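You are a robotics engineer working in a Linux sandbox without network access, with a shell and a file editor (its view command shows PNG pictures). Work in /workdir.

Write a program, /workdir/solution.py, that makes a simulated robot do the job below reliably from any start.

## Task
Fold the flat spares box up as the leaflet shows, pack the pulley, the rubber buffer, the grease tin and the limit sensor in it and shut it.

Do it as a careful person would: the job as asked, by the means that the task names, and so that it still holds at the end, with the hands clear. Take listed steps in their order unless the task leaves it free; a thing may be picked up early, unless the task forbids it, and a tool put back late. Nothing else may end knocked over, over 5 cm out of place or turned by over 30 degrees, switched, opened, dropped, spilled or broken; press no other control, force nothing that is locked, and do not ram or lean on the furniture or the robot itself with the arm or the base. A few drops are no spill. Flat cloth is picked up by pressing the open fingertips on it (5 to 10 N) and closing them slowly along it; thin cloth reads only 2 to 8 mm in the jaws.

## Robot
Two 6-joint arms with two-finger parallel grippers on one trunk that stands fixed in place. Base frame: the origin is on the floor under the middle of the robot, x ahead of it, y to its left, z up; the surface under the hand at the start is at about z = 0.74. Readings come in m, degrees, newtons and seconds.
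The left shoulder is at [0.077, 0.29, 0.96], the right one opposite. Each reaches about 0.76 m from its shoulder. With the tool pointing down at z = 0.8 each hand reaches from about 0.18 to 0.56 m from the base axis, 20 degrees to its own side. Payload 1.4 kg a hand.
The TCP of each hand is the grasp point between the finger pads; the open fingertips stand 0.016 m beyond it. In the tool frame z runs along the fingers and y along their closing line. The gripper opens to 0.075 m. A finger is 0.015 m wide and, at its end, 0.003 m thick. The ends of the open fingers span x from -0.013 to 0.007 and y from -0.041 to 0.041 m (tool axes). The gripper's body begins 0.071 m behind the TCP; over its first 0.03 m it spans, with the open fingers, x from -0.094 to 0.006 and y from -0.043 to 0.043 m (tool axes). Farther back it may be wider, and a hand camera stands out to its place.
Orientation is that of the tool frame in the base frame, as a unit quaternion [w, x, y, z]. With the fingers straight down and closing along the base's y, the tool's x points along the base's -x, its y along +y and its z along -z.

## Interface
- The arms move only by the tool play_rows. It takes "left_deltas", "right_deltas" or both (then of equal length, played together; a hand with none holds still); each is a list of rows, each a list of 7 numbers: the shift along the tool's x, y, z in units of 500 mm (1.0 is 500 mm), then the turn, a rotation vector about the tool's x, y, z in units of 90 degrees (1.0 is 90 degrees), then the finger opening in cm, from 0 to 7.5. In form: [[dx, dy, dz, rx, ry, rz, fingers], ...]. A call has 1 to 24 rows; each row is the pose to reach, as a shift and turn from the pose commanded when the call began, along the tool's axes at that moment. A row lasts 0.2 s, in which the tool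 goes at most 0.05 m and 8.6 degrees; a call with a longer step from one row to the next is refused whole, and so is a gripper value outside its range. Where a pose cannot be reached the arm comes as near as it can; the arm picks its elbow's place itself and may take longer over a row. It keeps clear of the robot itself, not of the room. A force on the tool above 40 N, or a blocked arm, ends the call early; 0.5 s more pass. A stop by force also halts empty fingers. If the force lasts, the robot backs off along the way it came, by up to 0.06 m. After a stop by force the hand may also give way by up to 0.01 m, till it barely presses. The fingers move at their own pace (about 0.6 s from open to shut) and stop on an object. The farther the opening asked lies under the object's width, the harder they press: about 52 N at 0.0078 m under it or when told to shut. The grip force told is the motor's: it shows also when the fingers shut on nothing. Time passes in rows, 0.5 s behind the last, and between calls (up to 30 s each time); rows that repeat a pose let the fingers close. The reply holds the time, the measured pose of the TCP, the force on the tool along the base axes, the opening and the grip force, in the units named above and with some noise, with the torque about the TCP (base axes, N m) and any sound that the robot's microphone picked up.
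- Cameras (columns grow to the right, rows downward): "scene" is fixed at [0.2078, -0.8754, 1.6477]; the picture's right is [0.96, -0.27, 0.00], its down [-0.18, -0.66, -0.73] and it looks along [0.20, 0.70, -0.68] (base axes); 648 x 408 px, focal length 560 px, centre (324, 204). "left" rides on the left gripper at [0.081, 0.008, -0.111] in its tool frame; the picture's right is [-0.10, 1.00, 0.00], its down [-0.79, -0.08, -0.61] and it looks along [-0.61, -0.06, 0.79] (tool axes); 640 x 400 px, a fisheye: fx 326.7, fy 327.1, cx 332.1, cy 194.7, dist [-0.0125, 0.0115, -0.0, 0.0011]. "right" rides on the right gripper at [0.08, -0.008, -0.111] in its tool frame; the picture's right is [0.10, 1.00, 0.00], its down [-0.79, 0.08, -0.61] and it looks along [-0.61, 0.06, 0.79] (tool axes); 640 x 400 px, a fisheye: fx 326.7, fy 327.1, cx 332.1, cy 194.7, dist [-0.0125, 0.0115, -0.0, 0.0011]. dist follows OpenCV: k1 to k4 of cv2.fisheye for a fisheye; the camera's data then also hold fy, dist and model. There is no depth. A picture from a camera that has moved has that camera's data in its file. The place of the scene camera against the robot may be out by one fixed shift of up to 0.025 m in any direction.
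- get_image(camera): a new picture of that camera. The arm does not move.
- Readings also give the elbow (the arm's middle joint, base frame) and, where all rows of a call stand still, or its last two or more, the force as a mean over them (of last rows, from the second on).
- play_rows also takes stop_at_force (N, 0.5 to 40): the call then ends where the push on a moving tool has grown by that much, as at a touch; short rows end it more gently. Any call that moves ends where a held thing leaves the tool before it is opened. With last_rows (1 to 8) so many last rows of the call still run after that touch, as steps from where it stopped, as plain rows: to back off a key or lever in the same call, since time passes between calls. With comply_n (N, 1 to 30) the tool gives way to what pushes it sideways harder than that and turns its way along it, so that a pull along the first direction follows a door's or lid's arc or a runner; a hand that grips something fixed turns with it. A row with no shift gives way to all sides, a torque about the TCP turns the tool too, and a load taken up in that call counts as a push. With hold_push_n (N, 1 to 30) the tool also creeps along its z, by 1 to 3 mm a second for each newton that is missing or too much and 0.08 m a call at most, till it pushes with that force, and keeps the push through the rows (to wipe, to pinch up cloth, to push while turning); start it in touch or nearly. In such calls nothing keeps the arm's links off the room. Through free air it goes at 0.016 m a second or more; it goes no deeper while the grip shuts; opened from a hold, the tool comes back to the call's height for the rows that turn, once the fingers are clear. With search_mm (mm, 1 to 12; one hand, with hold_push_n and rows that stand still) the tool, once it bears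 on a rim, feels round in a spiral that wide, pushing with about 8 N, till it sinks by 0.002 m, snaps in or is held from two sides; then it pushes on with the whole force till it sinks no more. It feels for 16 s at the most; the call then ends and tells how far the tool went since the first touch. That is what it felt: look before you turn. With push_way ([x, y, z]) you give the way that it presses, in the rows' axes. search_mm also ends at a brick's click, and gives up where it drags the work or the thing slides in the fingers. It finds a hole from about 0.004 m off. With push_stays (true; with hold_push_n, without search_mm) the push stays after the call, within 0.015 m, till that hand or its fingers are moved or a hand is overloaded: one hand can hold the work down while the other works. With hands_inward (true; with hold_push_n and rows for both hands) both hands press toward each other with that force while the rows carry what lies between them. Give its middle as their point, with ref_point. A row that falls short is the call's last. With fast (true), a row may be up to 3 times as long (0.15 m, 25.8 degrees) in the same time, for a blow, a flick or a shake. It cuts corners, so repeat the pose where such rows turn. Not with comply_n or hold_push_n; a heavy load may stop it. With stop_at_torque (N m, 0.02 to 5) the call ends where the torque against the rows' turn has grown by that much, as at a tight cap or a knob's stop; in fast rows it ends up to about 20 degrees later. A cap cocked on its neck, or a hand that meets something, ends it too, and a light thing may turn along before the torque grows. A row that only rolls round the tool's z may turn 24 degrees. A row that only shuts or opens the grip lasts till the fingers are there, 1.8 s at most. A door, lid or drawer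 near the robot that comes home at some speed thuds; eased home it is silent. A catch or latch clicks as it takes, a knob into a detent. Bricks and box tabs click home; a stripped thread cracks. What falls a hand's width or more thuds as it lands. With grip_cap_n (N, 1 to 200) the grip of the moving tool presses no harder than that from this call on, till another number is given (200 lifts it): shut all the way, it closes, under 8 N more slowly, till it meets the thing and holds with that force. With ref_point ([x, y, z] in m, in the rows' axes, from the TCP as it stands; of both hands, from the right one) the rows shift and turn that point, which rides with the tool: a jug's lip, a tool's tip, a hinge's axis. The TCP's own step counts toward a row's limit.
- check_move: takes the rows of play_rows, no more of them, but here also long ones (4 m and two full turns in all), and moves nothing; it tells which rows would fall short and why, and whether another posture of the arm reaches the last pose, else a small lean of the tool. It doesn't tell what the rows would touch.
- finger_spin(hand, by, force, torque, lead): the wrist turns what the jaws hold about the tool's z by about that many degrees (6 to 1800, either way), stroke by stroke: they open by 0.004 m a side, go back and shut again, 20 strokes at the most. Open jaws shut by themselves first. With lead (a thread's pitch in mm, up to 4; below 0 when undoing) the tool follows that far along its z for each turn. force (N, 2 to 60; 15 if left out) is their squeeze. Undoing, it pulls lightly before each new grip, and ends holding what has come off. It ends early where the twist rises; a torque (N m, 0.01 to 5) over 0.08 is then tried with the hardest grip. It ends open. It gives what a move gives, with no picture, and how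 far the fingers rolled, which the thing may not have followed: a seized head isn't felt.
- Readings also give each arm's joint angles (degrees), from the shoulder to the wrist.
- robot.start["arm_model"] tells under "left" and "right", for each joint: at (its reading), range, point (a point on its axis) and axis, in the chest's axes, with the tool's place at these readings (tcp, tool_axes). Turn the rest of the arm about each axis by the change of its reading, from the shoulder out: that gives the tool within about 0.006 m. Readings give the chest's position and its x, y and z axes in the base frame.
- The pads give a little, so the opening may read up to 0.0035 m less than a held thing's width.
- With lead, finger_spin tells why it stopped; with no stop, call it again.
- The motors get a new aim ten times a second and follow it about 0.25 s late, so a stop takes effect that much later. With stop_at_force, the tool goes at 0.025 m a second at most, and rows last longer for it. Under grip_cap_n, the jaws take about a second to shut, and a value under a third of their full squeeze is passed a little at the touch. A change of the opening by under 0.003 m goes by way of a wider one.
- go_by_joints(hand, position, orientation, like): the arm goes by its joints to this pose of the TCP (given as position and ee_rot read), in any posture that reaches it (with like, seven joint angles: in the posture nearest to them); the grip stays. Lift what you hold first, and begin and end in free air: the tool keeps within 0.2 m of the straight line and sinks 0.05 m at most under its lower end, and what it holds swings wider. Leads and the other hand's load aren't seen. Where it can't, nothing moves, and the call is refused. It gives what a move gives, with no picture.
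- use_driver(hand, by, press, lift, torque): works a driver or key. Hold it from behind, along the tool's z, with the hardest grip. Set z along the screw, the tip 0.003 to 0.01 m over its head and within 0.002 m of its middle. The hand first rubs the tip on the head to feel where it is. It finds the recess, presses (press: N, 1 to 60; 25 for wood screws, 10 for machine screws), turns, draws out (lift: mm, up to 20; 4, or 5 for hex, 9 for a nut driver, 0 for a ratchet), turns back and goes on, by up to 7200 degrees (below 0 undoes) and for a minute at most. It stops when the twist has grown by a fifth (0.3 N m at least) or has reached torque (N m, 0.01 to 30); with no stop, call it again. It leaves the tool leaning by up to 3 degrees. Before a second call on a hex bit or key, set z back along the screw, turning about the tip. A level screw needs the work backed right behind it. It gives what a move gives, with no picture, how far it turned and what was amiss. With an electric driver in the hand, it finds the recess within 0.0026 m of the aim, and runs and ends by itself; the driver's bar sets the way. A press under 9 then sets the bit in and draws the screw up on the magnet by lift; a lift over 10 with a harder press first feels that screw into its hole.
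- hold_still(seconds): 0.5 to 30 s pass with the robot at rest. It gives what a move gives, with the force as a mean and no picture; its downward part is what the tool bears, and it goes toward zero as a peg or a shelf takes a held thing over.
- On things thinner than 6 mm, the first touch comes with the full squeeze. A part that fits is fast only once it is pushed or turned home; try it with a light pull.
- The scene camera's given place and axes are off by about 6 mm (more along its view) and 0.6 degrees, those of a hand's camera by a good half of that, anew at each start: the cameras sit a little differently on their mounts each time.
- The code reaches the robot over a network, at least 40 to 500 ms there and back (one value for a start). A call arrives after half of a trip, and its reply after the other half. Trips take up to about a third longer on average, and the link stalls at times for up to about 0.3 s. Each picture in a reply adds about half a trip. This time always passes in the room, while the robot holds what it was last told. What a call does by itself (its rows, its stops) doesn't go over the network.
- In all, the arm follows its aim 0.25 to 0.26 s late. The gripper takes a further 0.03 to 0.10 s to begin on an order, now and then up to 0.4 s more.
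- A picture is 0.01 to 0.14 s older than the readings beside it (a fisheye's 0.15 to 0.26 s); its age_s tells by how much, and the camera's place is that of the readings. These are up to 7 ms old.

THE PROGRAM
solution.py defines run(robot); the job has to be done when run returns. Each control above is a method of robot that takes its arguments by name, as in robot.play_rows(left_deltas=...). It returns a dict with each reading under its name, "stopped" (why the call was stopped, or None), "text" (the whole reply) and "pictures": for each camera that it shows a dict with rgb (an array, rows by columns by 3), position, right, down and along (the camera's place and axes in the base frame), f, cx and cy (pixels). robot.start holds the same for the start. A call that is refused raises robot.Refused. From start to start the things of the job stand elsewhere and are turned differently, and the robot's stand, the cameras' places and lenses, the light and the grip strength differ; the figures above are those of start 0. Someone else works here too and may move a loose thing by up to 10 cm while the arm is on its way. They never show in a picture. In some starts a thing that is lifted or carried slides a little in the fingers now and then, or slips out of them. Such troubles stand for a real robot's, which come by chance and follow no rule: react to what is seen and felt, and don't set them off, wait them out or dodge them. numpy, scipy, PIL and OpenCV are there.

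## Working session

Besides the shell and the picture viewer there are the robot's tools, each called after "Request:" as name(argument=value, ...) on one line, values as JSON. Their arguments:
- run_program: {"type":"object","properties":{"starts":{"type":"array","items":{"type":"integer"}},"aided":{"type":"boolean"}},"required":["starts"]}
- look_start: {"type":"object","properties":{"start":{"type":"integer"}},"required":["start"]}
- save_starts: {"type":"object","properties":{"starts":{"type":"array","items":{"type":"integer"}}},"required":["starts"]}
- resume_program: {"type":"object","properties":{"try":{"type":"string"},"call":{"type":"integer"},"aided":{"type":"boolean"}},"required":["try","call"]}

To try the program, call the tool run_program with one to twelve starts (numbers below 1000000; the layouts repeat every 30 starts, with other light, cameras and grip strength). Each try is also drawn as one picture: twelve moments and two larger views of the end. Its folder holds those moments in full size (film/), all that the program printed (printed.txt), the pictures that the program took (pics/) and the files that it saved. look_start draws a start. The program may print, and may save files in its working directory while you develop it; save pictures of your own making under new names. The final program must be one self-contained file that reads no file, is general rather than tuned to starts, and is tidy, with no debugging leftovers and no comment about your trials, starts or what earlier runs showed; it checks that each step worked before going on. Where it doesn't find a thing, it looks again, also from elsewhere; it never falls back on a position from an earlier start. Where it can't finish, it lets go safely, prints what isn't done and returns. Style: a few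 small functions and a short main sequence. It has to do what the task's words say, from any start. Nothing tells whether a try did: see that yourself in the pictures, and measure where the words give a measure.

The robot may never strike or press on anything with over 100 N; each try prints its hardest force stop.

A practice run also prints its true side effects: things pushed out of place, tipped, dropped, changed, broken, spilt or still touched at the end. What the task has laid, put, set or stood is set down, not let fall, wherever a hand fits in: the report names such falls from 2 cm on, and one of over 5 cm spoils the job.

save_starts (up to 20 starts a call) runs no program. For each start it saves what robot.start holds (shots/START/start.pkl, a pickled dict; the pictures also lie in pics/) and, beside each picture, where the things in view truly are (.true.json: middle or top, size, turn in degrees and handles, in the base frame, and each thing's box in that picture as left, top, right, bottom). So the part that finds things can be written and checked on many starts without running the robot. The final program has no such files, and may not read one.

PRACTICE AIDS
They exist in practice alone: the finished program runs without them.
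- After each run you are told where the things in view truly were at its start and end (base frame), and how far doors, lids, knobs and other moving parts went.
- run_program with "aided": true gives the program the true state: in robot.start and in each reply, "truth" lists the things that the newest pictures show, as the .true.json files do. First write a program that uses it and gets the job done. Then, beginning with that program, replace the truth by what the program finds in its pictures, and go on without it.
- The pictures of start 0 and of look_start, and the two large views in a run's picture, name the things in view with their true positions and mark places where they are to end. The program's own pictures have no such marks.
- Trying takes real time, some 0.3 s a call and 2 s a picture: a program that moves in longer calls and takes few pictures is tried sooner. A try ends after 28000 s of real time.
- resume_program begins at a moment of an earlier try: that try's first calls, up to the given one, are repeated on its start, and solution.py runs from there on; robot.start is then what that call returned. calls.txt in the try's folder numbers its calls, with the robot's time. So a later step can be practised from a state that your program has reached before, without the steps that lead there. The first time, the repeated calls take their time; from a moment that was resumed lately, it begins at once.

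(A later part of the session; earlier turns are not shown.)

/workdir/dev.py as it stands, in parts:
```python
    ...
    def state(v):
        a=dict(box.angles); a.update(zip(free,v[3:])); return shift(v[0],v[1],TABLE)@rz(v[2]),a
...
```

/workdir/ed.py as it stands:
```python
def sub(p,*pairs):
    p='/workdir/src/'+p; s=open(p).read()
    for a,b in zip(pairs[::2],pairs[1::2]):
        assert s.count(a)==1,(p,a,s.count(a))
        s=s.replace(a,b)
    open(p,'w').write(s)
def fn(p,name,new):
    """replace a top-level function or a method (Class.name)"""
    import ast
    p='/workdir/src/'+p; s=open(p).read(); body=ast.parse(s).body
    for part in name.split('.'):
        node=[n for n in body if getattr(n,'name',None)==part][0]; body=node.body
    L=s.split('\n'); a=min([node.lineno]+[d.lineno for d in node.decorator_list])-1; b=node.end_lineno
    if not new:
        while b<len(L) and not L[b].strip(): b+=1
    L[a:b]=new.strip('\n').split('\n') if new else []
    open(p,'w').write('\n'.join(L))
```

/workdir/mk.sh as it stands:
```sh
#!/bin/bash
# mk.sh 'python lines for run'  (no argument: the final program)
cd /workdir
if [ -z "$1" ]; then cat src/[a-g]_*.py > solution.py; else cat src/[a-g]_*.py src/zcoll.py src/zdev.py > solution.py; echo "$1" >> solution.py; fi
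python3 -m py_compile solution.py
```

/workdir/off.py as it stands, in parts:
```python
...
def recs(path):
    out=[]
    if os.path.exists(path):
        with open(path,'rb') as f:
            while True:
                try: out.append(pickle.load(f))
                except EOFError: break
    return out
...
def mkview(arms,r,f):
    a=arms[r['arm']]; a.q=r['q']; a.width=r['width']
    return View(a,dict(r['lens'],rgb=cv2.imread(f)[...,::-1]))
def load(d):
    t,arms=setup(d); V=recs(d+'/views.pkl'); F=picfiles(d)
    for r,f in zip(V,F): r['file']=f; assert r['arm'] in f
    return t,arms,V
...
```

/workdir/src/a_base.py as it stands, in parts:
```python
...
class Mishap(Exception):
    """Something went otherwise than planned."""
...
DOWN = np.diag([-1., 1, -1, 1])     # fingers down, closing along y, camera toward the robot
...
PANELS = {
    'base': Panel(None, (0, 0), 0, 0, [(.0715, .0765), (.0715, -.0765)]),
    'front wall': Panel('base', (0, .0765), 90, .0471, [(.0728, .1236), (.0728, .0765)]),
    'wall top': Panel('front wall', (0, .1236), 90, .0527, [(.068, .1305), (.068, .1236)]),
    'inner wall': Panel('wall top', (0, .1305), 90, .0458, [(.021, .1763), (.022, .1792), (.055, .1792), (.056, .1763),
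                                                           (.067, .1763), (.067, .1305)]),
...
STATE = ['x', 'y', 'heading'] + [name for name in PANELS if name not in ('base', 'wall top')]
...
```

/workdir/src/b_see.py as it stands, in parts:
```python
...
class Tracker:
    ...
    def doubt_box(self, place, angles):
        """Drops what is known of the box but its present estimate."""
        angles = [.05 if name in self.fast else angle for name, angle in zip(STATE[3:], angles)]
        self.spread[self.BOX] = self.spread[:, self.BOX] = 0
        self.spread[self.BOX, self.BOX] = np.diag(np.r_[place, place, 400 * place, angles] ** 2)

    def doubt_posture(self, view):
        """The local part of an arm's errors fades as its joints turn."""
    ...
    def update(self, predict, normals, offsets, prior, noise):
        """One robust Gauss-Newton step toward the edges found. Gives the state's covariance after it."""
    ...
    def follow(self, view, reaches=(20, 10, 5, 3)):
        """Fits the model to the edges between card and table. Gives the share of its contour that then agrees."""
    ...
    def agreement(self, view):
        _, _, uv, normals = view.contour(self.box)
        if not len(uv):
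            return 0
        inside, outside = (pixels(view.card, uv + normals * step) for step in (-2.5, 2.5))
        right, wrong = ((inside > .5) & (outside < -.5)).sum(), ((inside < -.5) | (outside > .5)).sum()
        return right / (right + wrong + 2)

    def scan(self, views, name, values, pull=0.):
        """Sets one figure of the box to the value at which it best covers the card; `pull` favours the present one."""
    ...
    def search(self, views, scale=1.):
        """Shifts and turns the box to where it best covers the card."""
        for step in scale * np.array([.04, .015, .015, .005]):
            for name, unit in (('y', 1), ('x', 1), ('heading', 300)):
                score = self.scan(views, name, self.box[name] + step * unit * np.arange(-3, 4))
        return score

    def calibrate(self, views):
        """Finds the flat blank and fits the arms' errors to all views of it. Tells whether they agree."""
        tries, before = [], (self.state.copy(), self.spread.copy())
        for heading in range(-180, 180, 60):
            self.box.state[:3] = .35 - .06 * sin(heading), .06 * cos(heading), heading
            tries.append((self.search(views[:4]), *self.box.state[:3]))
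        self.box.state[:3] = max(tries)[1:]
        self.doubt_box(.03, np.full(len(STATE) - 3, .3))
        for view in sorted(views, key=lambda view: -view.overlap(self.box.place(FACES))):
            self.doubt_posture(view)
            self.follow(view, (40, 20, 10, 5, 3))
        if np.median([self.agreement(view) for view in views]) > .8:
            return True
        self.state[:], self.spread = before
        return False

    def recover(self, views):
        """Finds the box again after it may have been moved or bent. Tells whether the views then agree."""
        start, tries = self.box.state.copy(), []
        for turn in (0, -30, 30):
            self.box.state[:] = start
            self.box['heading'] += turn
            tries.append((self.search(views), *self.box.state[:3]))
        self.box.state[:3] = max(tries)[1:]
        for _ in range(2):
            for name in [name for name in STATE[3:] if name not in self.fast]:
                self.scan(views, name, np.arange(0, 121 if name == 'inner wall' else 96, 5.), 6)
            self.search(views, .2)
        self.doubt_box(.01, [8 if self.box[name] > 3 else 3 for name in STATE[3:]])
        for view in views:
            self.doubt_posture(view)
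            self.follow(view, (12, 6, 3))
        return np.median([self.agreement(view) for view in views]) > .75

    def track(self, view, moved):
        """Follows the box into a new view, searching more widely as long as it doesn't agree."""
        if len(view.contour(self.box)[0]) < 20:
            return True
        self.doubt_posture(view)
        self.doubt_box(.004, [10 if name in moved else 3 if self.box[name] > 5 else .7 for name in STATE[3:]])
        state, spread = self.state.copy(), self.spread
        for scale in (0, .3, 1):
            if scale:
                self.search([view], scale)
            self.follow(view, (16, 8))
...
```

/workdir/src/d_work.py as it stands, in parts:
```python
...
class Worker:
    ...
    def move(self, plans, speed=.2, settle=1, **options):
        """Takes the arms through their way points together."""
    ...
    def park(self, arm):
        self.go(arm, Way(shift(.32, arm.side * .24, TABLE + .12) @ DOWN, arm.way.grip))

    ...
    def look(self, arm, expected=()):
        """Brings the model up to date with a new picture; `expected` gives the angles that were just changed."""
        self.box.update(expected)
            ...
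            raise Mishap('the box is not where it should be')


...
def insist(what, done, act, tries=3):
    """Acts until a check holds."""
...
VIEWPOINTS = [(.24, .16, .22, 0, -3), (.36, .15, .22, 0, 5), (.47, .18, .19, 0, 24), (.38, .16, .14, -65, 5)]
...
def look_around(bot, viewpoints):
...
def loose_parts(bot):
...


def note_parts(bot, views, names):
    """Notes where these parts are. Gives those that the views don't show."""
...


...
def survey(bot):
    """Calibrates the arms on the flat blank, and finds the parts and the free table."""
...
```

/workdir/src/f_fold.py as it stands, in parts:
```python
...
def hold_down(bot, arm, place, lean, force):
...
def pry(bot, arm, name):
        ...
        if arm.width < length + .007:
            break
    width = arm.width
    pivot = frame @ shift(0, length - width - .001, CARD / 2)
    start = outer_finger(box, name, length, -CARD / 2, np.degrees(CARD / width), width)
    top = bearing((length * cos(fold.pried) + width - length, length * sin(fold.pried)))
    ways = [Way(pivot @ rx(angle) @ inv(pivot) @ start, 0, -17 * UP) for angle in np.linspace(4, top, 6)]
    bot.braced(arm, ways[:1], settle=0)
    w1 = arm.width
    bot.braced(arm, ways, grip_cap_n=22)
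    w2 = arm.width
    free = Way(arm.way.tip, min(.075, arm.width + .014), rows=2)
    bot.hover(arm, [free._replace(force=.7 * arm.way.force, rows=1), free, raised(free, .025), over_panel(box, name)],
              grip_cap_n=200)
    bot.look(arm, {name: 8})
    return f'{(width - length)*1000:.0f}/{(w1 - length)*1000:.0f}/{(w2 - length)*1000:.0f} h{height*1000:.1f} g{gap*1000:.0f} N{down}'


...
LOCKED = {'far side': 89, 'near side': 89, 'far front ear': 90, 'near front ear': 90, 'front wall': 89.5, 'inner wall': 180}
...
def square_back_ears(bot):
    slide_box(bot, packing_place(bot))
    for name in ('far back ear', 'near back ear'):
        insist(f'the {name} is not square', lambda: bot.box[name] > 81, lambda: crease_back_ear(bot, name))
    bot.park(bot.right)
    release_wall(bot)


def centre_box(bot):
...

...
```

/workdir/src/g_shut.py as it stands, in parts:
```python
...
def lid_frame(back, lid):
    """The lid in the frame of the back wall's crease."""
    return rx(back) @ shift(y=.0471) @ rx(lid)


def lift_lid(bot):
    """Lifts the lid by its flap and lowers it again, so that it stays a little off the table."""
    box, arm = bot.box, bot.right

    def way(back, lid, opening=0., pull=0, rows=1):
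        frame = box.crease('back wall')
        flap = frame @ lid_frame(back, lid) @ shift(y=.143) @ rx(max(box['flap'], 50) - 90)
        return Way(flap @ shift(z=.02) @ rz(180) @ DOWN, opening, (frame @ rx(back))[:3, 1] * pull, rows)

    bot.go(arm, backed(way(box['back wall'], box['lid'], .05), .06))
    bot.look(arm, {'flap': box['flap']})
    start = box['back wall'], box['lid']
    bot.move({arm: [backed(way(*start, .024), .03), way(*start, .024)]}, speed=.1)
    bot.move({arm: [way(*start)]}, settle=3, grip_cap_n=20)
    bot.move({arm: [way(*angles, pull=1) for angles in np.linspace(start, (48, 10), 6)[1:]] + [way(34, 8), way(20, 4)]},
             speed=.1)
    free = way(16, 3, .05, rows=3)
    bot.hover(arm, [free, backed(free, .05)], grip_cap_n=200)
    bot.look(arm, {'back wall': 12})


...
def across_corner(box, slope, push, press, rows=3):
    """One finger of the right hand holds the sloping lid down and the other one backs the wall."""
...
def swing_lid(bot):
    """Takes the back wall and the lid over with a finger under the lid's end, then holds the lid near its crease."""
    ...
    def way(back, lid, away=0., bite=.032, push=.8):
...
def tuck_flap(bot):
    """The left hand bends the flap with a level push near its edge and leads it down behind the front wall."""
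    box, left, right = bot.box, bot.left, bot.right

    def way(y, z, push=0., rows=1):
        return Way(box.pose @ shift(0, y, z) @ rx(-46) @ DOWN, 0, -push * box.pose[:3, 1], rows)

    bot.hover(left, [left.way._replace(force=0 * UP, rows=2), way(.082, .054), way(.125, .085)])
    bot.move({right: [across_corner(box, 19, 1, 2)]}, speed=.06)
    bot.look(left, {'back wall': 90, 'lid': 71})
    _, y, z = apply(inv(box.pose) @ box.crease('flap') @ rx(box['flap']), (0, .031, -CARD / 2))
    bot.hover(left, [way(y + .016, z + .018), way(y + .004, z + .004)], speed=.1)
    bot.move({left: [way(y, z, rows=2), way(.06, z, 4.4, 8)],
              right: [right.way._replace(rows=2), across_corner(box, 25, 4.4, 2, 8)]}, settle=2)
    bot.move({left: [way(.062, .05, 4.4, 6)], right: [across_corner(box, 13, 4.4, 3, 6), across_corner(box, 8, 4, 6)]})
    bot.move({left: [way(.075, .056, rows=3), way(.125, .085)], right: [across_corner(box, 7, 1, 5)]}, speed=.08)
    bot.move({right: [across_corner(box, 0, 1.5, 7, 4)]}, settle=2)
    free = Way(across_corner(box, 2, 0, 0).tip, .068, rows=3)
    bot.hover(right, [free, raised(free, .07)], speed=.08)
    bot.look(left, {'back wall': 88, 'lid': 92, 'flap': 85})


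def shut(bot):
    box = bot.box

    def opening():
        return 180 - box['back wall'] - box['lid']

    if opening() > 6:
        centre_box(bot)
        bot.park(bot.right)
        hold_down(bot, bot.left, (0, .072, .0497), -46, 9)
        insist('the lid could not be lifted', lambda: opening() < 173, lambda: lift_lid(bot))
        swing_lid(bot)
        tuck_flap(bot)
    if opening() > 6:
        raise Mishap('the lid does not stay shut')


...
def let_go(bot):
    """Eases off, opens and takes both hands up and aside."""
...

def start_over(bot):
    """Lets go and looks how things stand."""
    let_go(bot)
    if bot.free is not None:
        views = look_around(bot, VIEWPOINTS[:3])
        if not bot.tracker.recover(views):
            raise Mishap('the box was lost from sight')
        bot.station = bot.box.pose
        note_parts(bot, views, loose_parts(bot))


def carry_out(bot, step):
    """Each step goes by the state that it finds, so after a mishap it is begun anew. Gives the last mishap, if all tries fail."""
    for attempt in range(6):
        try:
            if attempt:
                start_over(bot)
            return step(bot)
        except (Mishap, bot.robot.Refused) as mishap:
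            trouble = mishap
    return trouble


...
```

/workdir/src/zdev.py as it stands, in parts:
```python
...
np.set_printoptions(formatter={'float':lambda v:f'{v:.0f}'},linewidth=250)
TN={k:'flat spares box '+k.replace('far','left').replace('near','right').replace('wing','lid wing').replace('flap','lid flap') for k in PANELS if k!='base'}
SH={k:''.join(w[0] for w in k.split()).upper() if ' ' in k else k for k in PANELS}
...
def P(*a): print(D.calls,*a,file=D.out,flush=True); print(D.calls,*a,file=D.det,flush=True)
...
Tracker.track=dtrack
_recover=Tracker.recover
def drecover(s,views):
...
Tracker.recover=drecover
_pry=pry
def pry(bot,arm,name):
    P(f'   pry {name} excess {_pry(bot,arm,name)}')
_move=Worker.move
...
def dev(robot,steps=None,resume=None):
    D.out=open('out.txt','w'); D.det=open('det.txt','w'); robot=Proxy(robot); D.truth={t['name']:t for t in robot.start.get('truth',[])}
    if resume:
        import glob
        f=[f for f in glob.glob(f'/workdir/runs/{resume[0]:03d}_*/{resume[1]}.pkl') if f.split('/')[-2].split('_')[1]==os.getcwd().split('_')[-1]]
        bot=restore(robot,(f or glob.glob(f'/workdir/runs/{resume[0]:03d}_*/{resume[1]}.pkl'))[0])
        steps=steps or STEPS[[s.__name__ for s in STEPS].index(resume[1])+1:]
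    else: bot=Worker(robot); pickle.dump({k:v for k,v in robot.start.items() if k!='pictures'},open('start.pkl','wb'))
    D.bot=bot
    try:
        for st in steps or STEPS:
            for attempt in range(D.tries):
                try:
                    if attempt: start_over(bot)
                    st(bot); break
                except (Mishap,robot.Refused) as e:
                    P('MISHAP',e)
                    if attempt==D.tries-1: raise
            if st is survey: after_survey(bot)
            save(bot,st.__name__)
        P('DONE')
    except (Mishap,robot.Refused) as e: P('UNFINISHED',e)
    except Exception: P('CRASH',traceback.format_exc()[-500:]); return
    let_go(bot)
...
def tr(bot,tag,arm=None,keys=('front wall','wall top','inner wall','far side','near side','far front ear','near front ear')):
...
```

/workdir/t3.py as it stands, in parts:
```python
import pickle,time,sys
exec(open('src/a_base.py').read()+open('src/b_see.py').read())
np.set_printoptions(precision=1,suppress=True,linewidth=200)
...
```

```bash
cd /workdir; grep -l recover runs/0[78]*/out.txt | tr '\n' ' '; echo; grep -h recover runs/07[5-9]*/out.txt runs/08*/out.txt | cut -c1-170; ls t*.py; sed -n 1,40p t7.py
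```

```text
runs/080_start17/out.txt runs/082_start10/out.txt runs/082_start11/out.txt runs/082_start12/out.txt runs/082_start17/out.txt runs/082_start26/out.txt runs/082_start7/out.txt runs/085_start10/out.txt runs/085_start11/out.txt runs/085_start12/out.txt runs/085_start7/out.txt 
227 recover True [0.99, 0.96, 0.99, 0.98, 0.96, 0.96]  [1 1 1]
424 recover True [0.99, 0.98, 0.97, 0.81, 0.93, 0.91]  [-1 2 0]
162 recover True [0.98, 0.98, 0.99, 0.97, 0.97, 0.96] FFE=74(80) NFE=62(82) [-1 -3 -1]
198 recover True [0.89, 0.96, 0.77, 0.92, 0.96, 0.96] top=188(92) FFE=90(80) NS=72(79) NFE=92(82) [-1 -4 -1]
201 recover True [0.24, 0.97, 0.98, 0.98, 0.95, 0.94]  [-2 -5 0]
299 recover True [0.6, 0.99, 0.99, 0.99, 0.98, 0.98] NBE=65(69) [1 -3 -0]
375 recover True [0.98, 0.99, 0.99, 0.98, 0.95, 0.98] NBE=60(68) [1 -3 0]
171 recover True [0.89, 0.98, 0.92, 0.98, 0.89, 0.79] top=138(92) FS=82(90) FFE=95(80) FBE=69(74) NFE=85(79) NBE=74(70) [-6 1 1]
211 recover True [0.99, 0.99, 0.99, 0.96, 0.97, 0.95] FFE=87(80) NFE=87(79) [-2 3 0]
235 recover True [0.99, 0.98, 0.98, 0.99, 0.91, 0.96] NBE=74(70) [1 3 0]
260 recover True [0.99, 0.98, 0.98, 0.97, 0.92, 0.96] NBE=74(70) [1 3 0]
123 recover True [0.99, 0.99, 0.97, 0.99, 0.95, 0.96] top=10(14) [-2 1 0]
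177 recover True [0.98, 0.99, 0.99, 0.98, 0.97, 0.96]  [-2 1 0]
265 recover True [0.98, 0.99, 0.99, 0.9, 0.97, 0.96] FFE=80(89) NFE=65(89) [-2 0 1]
282 recover True [0.99, 0.98, 0.98, 0.99, 0.93, 0.93] top=57(52) FFE=83(89) FBE=79(74) NFE=64(89) [-2 0 1]
161 recover True [0.96, 0.95, 0.95, 0.98, 0.95, 0.96] FBE=86(79) [1 -3 -1]
207 recover True [0.88, 0.94, 0.81, 0.91, 0.9, 0.93] front=47(51) top=187(95) FFE=96(81) NS=73(80) NFE=92(79) NBE=78(73) [0 -5 0]
150 recover True [0.99, 0.97, 0.94, 0.97, 0.95, 0.93]  [-1 -5 -1]
350 recover False [0.24, 0.1, 0.08, 0.2, 0.04, 0.0] back=81(17) lid=56(35) flap=91(39) Nwing=0(91) [14 -155 -79]
363 recover False [0.05, 0.25, 0.06, 0.09, 0.1, 0.0] back=82(17) flap=95(39) NBE=83(89) Nwing=0(91) [10 -143 -79]
328 recover False [0.01, 0.15, 0.01, 0.22, 0.33, 0.0] back=52(19) lid=72(46) flap=76(46) Nwing=31(90) [-45 -55 57]
341 recover False [0.01, 0.22, 0.01, 0.25, 0.44, 0.0] back=49(20) lid=73(47) flap=79(46) Nwing=37(90) [-45 -51 57]
326 recover False [0.42, 0.12, 0.2, 0.07, 0.21, 0.0] back=37(19) lid=58(35) flap=94(34) Nwing=77(91) [-2 -98 6]
339 recover False [0.42, 0.34, 0.25, 0.27, 0.46, 0.0] back=39(19) lid=43(35) flap=93(34) FBE=65(88) Nwing=82(91) [-6 -71 3]
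214 recover True [0.99, 0.99, 0.95, 0.99, 0.93, 0.97]  [1 1 0]
t1.py
t2.py
t3.py
t4.py
t5.py
t6.py
t7.py
tips0.py
tips1.py
from off import *
import glob,collections
R=collections.defaultdict(list)
for d in sorted(glob.glob('runs/08[24]_start*'))+sorted(glob.glob('runs/071_start*')):
    try: t,arms,V=load(d)
    except AssertionError: continue
    sv=pickle.load(open(d+'/survey.pkl','rb')); g=sv['gauge']; k=0
    for r in V:
        if r['tag'] in('look_around','pick_up'):
            k+=1
            if k>(22 if '082_start17' in d else 8): break
            t.state[:]=r['state'] if r['call']>12 else sv['state']; v=mkview(arms,r,r['file']); part=PARTS['pulley']; eye=v.camera()[:3,3]
            c=r['truth'].get('pulley'); c=np.array(c['centre'])[:2]+g[:2] if c else np.array([9,9])
            for foot in (0,.015):
                uv=v.project(GRID+(foot+part.top)/2*UP); red,green,blue=cv2.split(pixels(v.rgb,uv)+4)
                ground=np.float32(abs(pixels(v.card,uv))>.5); light=green*cv2.blur(ground,(61,61))/(cv2.blur(green*ground,(61,61))+1e-3)
                for blob in blobs(part.test(np.log(red/green),np.log(blue/green),light)&(green>4.5)):
                    if blob.sum()>500: continue
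                    place=GRID[blob].mean(0); smear=(place-eye)[:2]/(eye[2]-TABLE)*(part.top-foot); w,l,h=footprint(GRID[blob][:,:2],smear)
                    mis=max(abs(np.log([w/part.width,l/part.length]))); radius=(part.length+norm(smear))/2; top=place[:2]+smear/2
                    if mis>.25 or norm(place-eye)>.52 or ring(ground,place,radius+.006,radius+.013)<.5: continue
                    L=light[blob]; hi=np.percentile(L,75); lo=cv2.blur(light,(5,5))[distances(top)<.009].min()
                    R[('pulley' if norm(place[:2]-c)<.025 else 'other',foot)].append((w*1000,l*1000,hi,ring(light,top,.0035,.007)/ring(light,top,.01,.014),lo/hi))
np.set_printoptions(formatter={'float':lambda v:f'{v:.2f}'})
for k,v in sorted(R.items()): print(k,len(v)); print(np.percentile(v,[0,5,50,95,100],axis=0).T)
```

```bash
cd /workdir; cat > /tmp/e.py <<'E'
from ed import *
fn('b_see.py','Tracker.recover','''    def recover(self, views):
        """Finds the box again after it may have been moved or bent. Tells whether the views then agree."""
        tries, before = [], (self.state.copy(), self.spread.copy())
        guesses = [{'heading': self.box['heading'] + turn} for turn in (0, -30, 30)]
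        if self.box['flap'] > 20:
            guesses += [{'back wall': back, 'lid': lid, 'flap': 50} for back, lid in ((10, 0), (20, 40), (50, 50), (89, 91))]
        for guess in guesses:
            self.state[:] = before[0]
            self.box.update(guess)
            tries.append((self.search(views), *self.box.state))
        self.box.state[:] = max(tries)[1:]
        for _ in range(2):
            for name in [name for name in STATE[3:] if name not in self.fast]:
                self.scan(views, name, np.arange(0, 121 if name == 'inner wall' else 96, 5.), 6)
            self.search(views, .2)
        self.doubt_box(.01, [8 if self.box[name] > 3 else 3 for name in STATE[3:]])
        for view in views:
            self.doubt_posture(view)
            self.follow(view, (12, 6, 3))
        return self.confirmed(views, .75, before)

    def confirmed(self, views, share, before):
        """Whether the views agree with the fit; if not, it is undone."""
        if np.median([self.agreement(view) for view in views]) > share:
            return True
        self.state[:], self.spread = before
        return False
''')
sub('b_see.py','''        if np.median([self.agreement(view) for view in views]) > .8:
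            return True
        self.state[:], self.spread = before
        return False
''','''        return self.confirmed(views, .8, before)
''')
E
python3 /tmp/e.py; ./mk.sh; cat > t8.py <<'E'
from off import *
import time
TN={k:'flat spares box '+k.replace('far','left').replace('near','right').replace('wing','lid wing').replace('flap','lid flap') for k in PANELS if k!='base'}
for d in sys.argv[1:]:
    t,arms,V=load(d); sv=pickle.load(open(d+'/survey.pkl','rb')); L=recs(d+'/looks.pkl')
    calls=[int(l.split()[0]) for l in open(d+'/out.txt') if ' recover ' in l][:2]
    for c in calls:
        R=[r for r in V if r['tag']=='look_around' and c-9<r['call']<=c][-6:]
        lk=[l for l in L if l['call']<c][-1]
        if c==calls[-1] and 'False' in [l for l in open(d+'/out.txt') if ' recover ' in l][0] and c!=calls[0]: continue
        t.state[:]=R[0]['state']; t.spread=lk['spread'].copy(); t.fast=set(LOCKED) if t.box['inner wall']>170 else set()
        views=[mkview(arms,r,r['file']) for r in R]; t0=time.time(); ok=t.recover(views); tr={}
        for r in R: tr.update(r['truth'])
        b=tr['flat spares box']
        print(d[5:],c,ok,f'{time.time()-t0:.0f}s',[round(float(t.agreement(v)),2) for v in views],' '.join(f"{k}={t.box[k]:.0f}({tr[n]['now']:.0f})" for k,n in TN.items() if n in tr and k in STATE and k!='inner wall' and (k in('back wall','lid') or abs(tr[n]['now']-t.box[k])>5)),np.round((t.box.state[:2]-b['centre'][:2]-sv['gauge'][:2])*1000))
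E
python3 t8.py runs/085_start1[012] runs/082_start1[017] runs/082_start7
```

```text
085_start10 150 True 7s [0.99, 0.97, 0.93, 0.97, 0.95, 0.93] lid=1(0) [-1. -5.]
085_start10 350 True 7s [0.92, 0.99, 0.93, 0.98, 0.95, 0.92] back wall=17(17) lid=35(35) [ 0. -3.]
085_start11 328 True 7s [0.97, 0.99, 0.97, 0.97, 0.94, 0.92] back wall=18(19) lid=47(46) [-2. -2.]
085_start12 326 True 7s [0.99, 0.99, 0.94, 0.98, 0.95, 0.93] back wall=19(19) lid=35(35) [-5.  2.]
082_start10 162 True 7s [0.98, 0.98, 0.99, 0.97, 0.97, 0.96] back wall=2(0) lid=-2(-0) far front ear=74(80) near front ear=62(82) [-1. -3.]
082_start10 198 False 5s [0.43, 0.61, 0.12, 0.05, 0.32, 0.02] front wall=88(57) back wall=1(0) lid=-2(-0) far side=89(78) far front ear=90(80) near side=90(79) near front ear=90(82) [-2.  1.]
082_start11 201 True 7s [0.24, 0.97, 0.98, 0.98, 0.96, 0.95] lid=-0(-0) [-2. -5.]
082_start11 299 True 5s [0.63, 0.99, 0.99, 0.99, 0.98, 0.98] lid=-2(0) [ 1. -3.]
082_start17 235 True 5s [0.99, 0.98, 0.98, 0.99, 0.93, 0.96] lid=-0(0) [1. 3.]
082_start17 260 True 5s [0.99, 0.98, 0.98, 0.98, 0.92, 0.96] lid=-0(0) [1. 3.]
082_start7 161 True 6s [0.96, 0.95, 0.95, 0.98, 0.95, 0.96] back wall=0(-0) lid=-0(0) far back ear=86(79) [ 1. -3.]
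082_start7 207 False 5s [0.52, 0.45, 0.45, 0.16, 0.45, 0.0] front wall=87(51) back wall=0(0) lid=0(-0) far side=89(82) far front ear=90(81) near side=90(80) near front ear=90(79) [1. 3.]
```

```bash
cd /workdir; cat > /tmp/e.py <<'E'
from ed import *
sub('d_work.py','TABLE + .12) @ DOWN, arm.way.grip))','TABLE + .2) @ DOWN, arm.way.grip))')
sub('g_shut.py','''    bot.move({right: [across_corner(box, 19, 1, 2)]}, speed=.06)
    bot.look(left, {'back wall': 90, 'lid': 71})
''','''    for slope in (19, 24, 29):
        bot.move({right: [across_corner(box, slope, .5, 2)]}, speed=.06)
        bot.look(left, {'back wall': 90, 'lid': 69})
        if lid_slope(box) > 16:     # the flap's edge clears the wall
            break
''','''def lift_lid(bot):''','''def lid_slope(box):
    return 180 - box['back wall'] - box['lid']


def lift_lid(bot):''')
fn('g_shut.py','shut','''def shut(bot):
    if lid_slope(bot.box) > 6:
        centre_box(bot)
        bot.park(bot.right)
        hold_down(bot, bot.left, (0, .072, .0497), -46, 9)
        insist('the lid could not be lifted', lambda: lid_slope(bot.box) < 173, lambda: lift_lid(bot))
        swing_lid(bot)
        tuck_flap(bot)
    if lid_slope(bot.box) > 6:
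        raise Mishap('the lid does not stay shut')
''')
fn('g_shut.py','start_over','''def start_over(bot, aside):
    """Lets go and looks how things stand."""
    let_go(bot)
    if bot.free is not None:
        views = look_around(bot, [(x, y + aside, *rest) for x, y, *rest in VIEWPOINTS[:3]])
        if not bot.tracker.recover(views):
            raise Mishap('the box was lost from sight')
        bot.station = bot.box.pose
        note_parts(bot, views, loose_parts(bot))
''')
sub('g_shut.py','start_over(bot)\n','start_over(bot, 0 if attempt % 2 else .04)\n','except (Mishap, bot.robot.Refused) as mishap','except (Mishap, bot.robot.Refused, ValueError) as mishap')
sub('zdev.py','if attempt: start_over(bot)','if attempt: start_over(bot,0 if attempt%2 else .04)','''    P(f'   pry {name} excess {_pry(bot,arm,name)}')''','''    _pry(bot,arm,name)''')
sub('f_fold.py','''    w1 = arm.width
''','','''    w2 = arm.width
''','','''    return f'{(width - length)*1000:.0f}/{(w1 - length)*1000:.0f}/{(w2 - length)*1000:.0f} h{height*1000:.1f} g{gap*1000:.0f} N{down}'
''','')
sub('f_fold.py',"bot.box[name] > 81","bot.box[name] > 79")
E
python3 /tmp/e.py; sed -i 's/^_pry=pry$//; /^def pry(bot,arm,name):$/,+1d' src/zdev.py; ./mk.sh 'def run(robot): D.tries=4; dev(robot)'; grep -n "pry" src/zdev.py
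```

```text
(no output)
```

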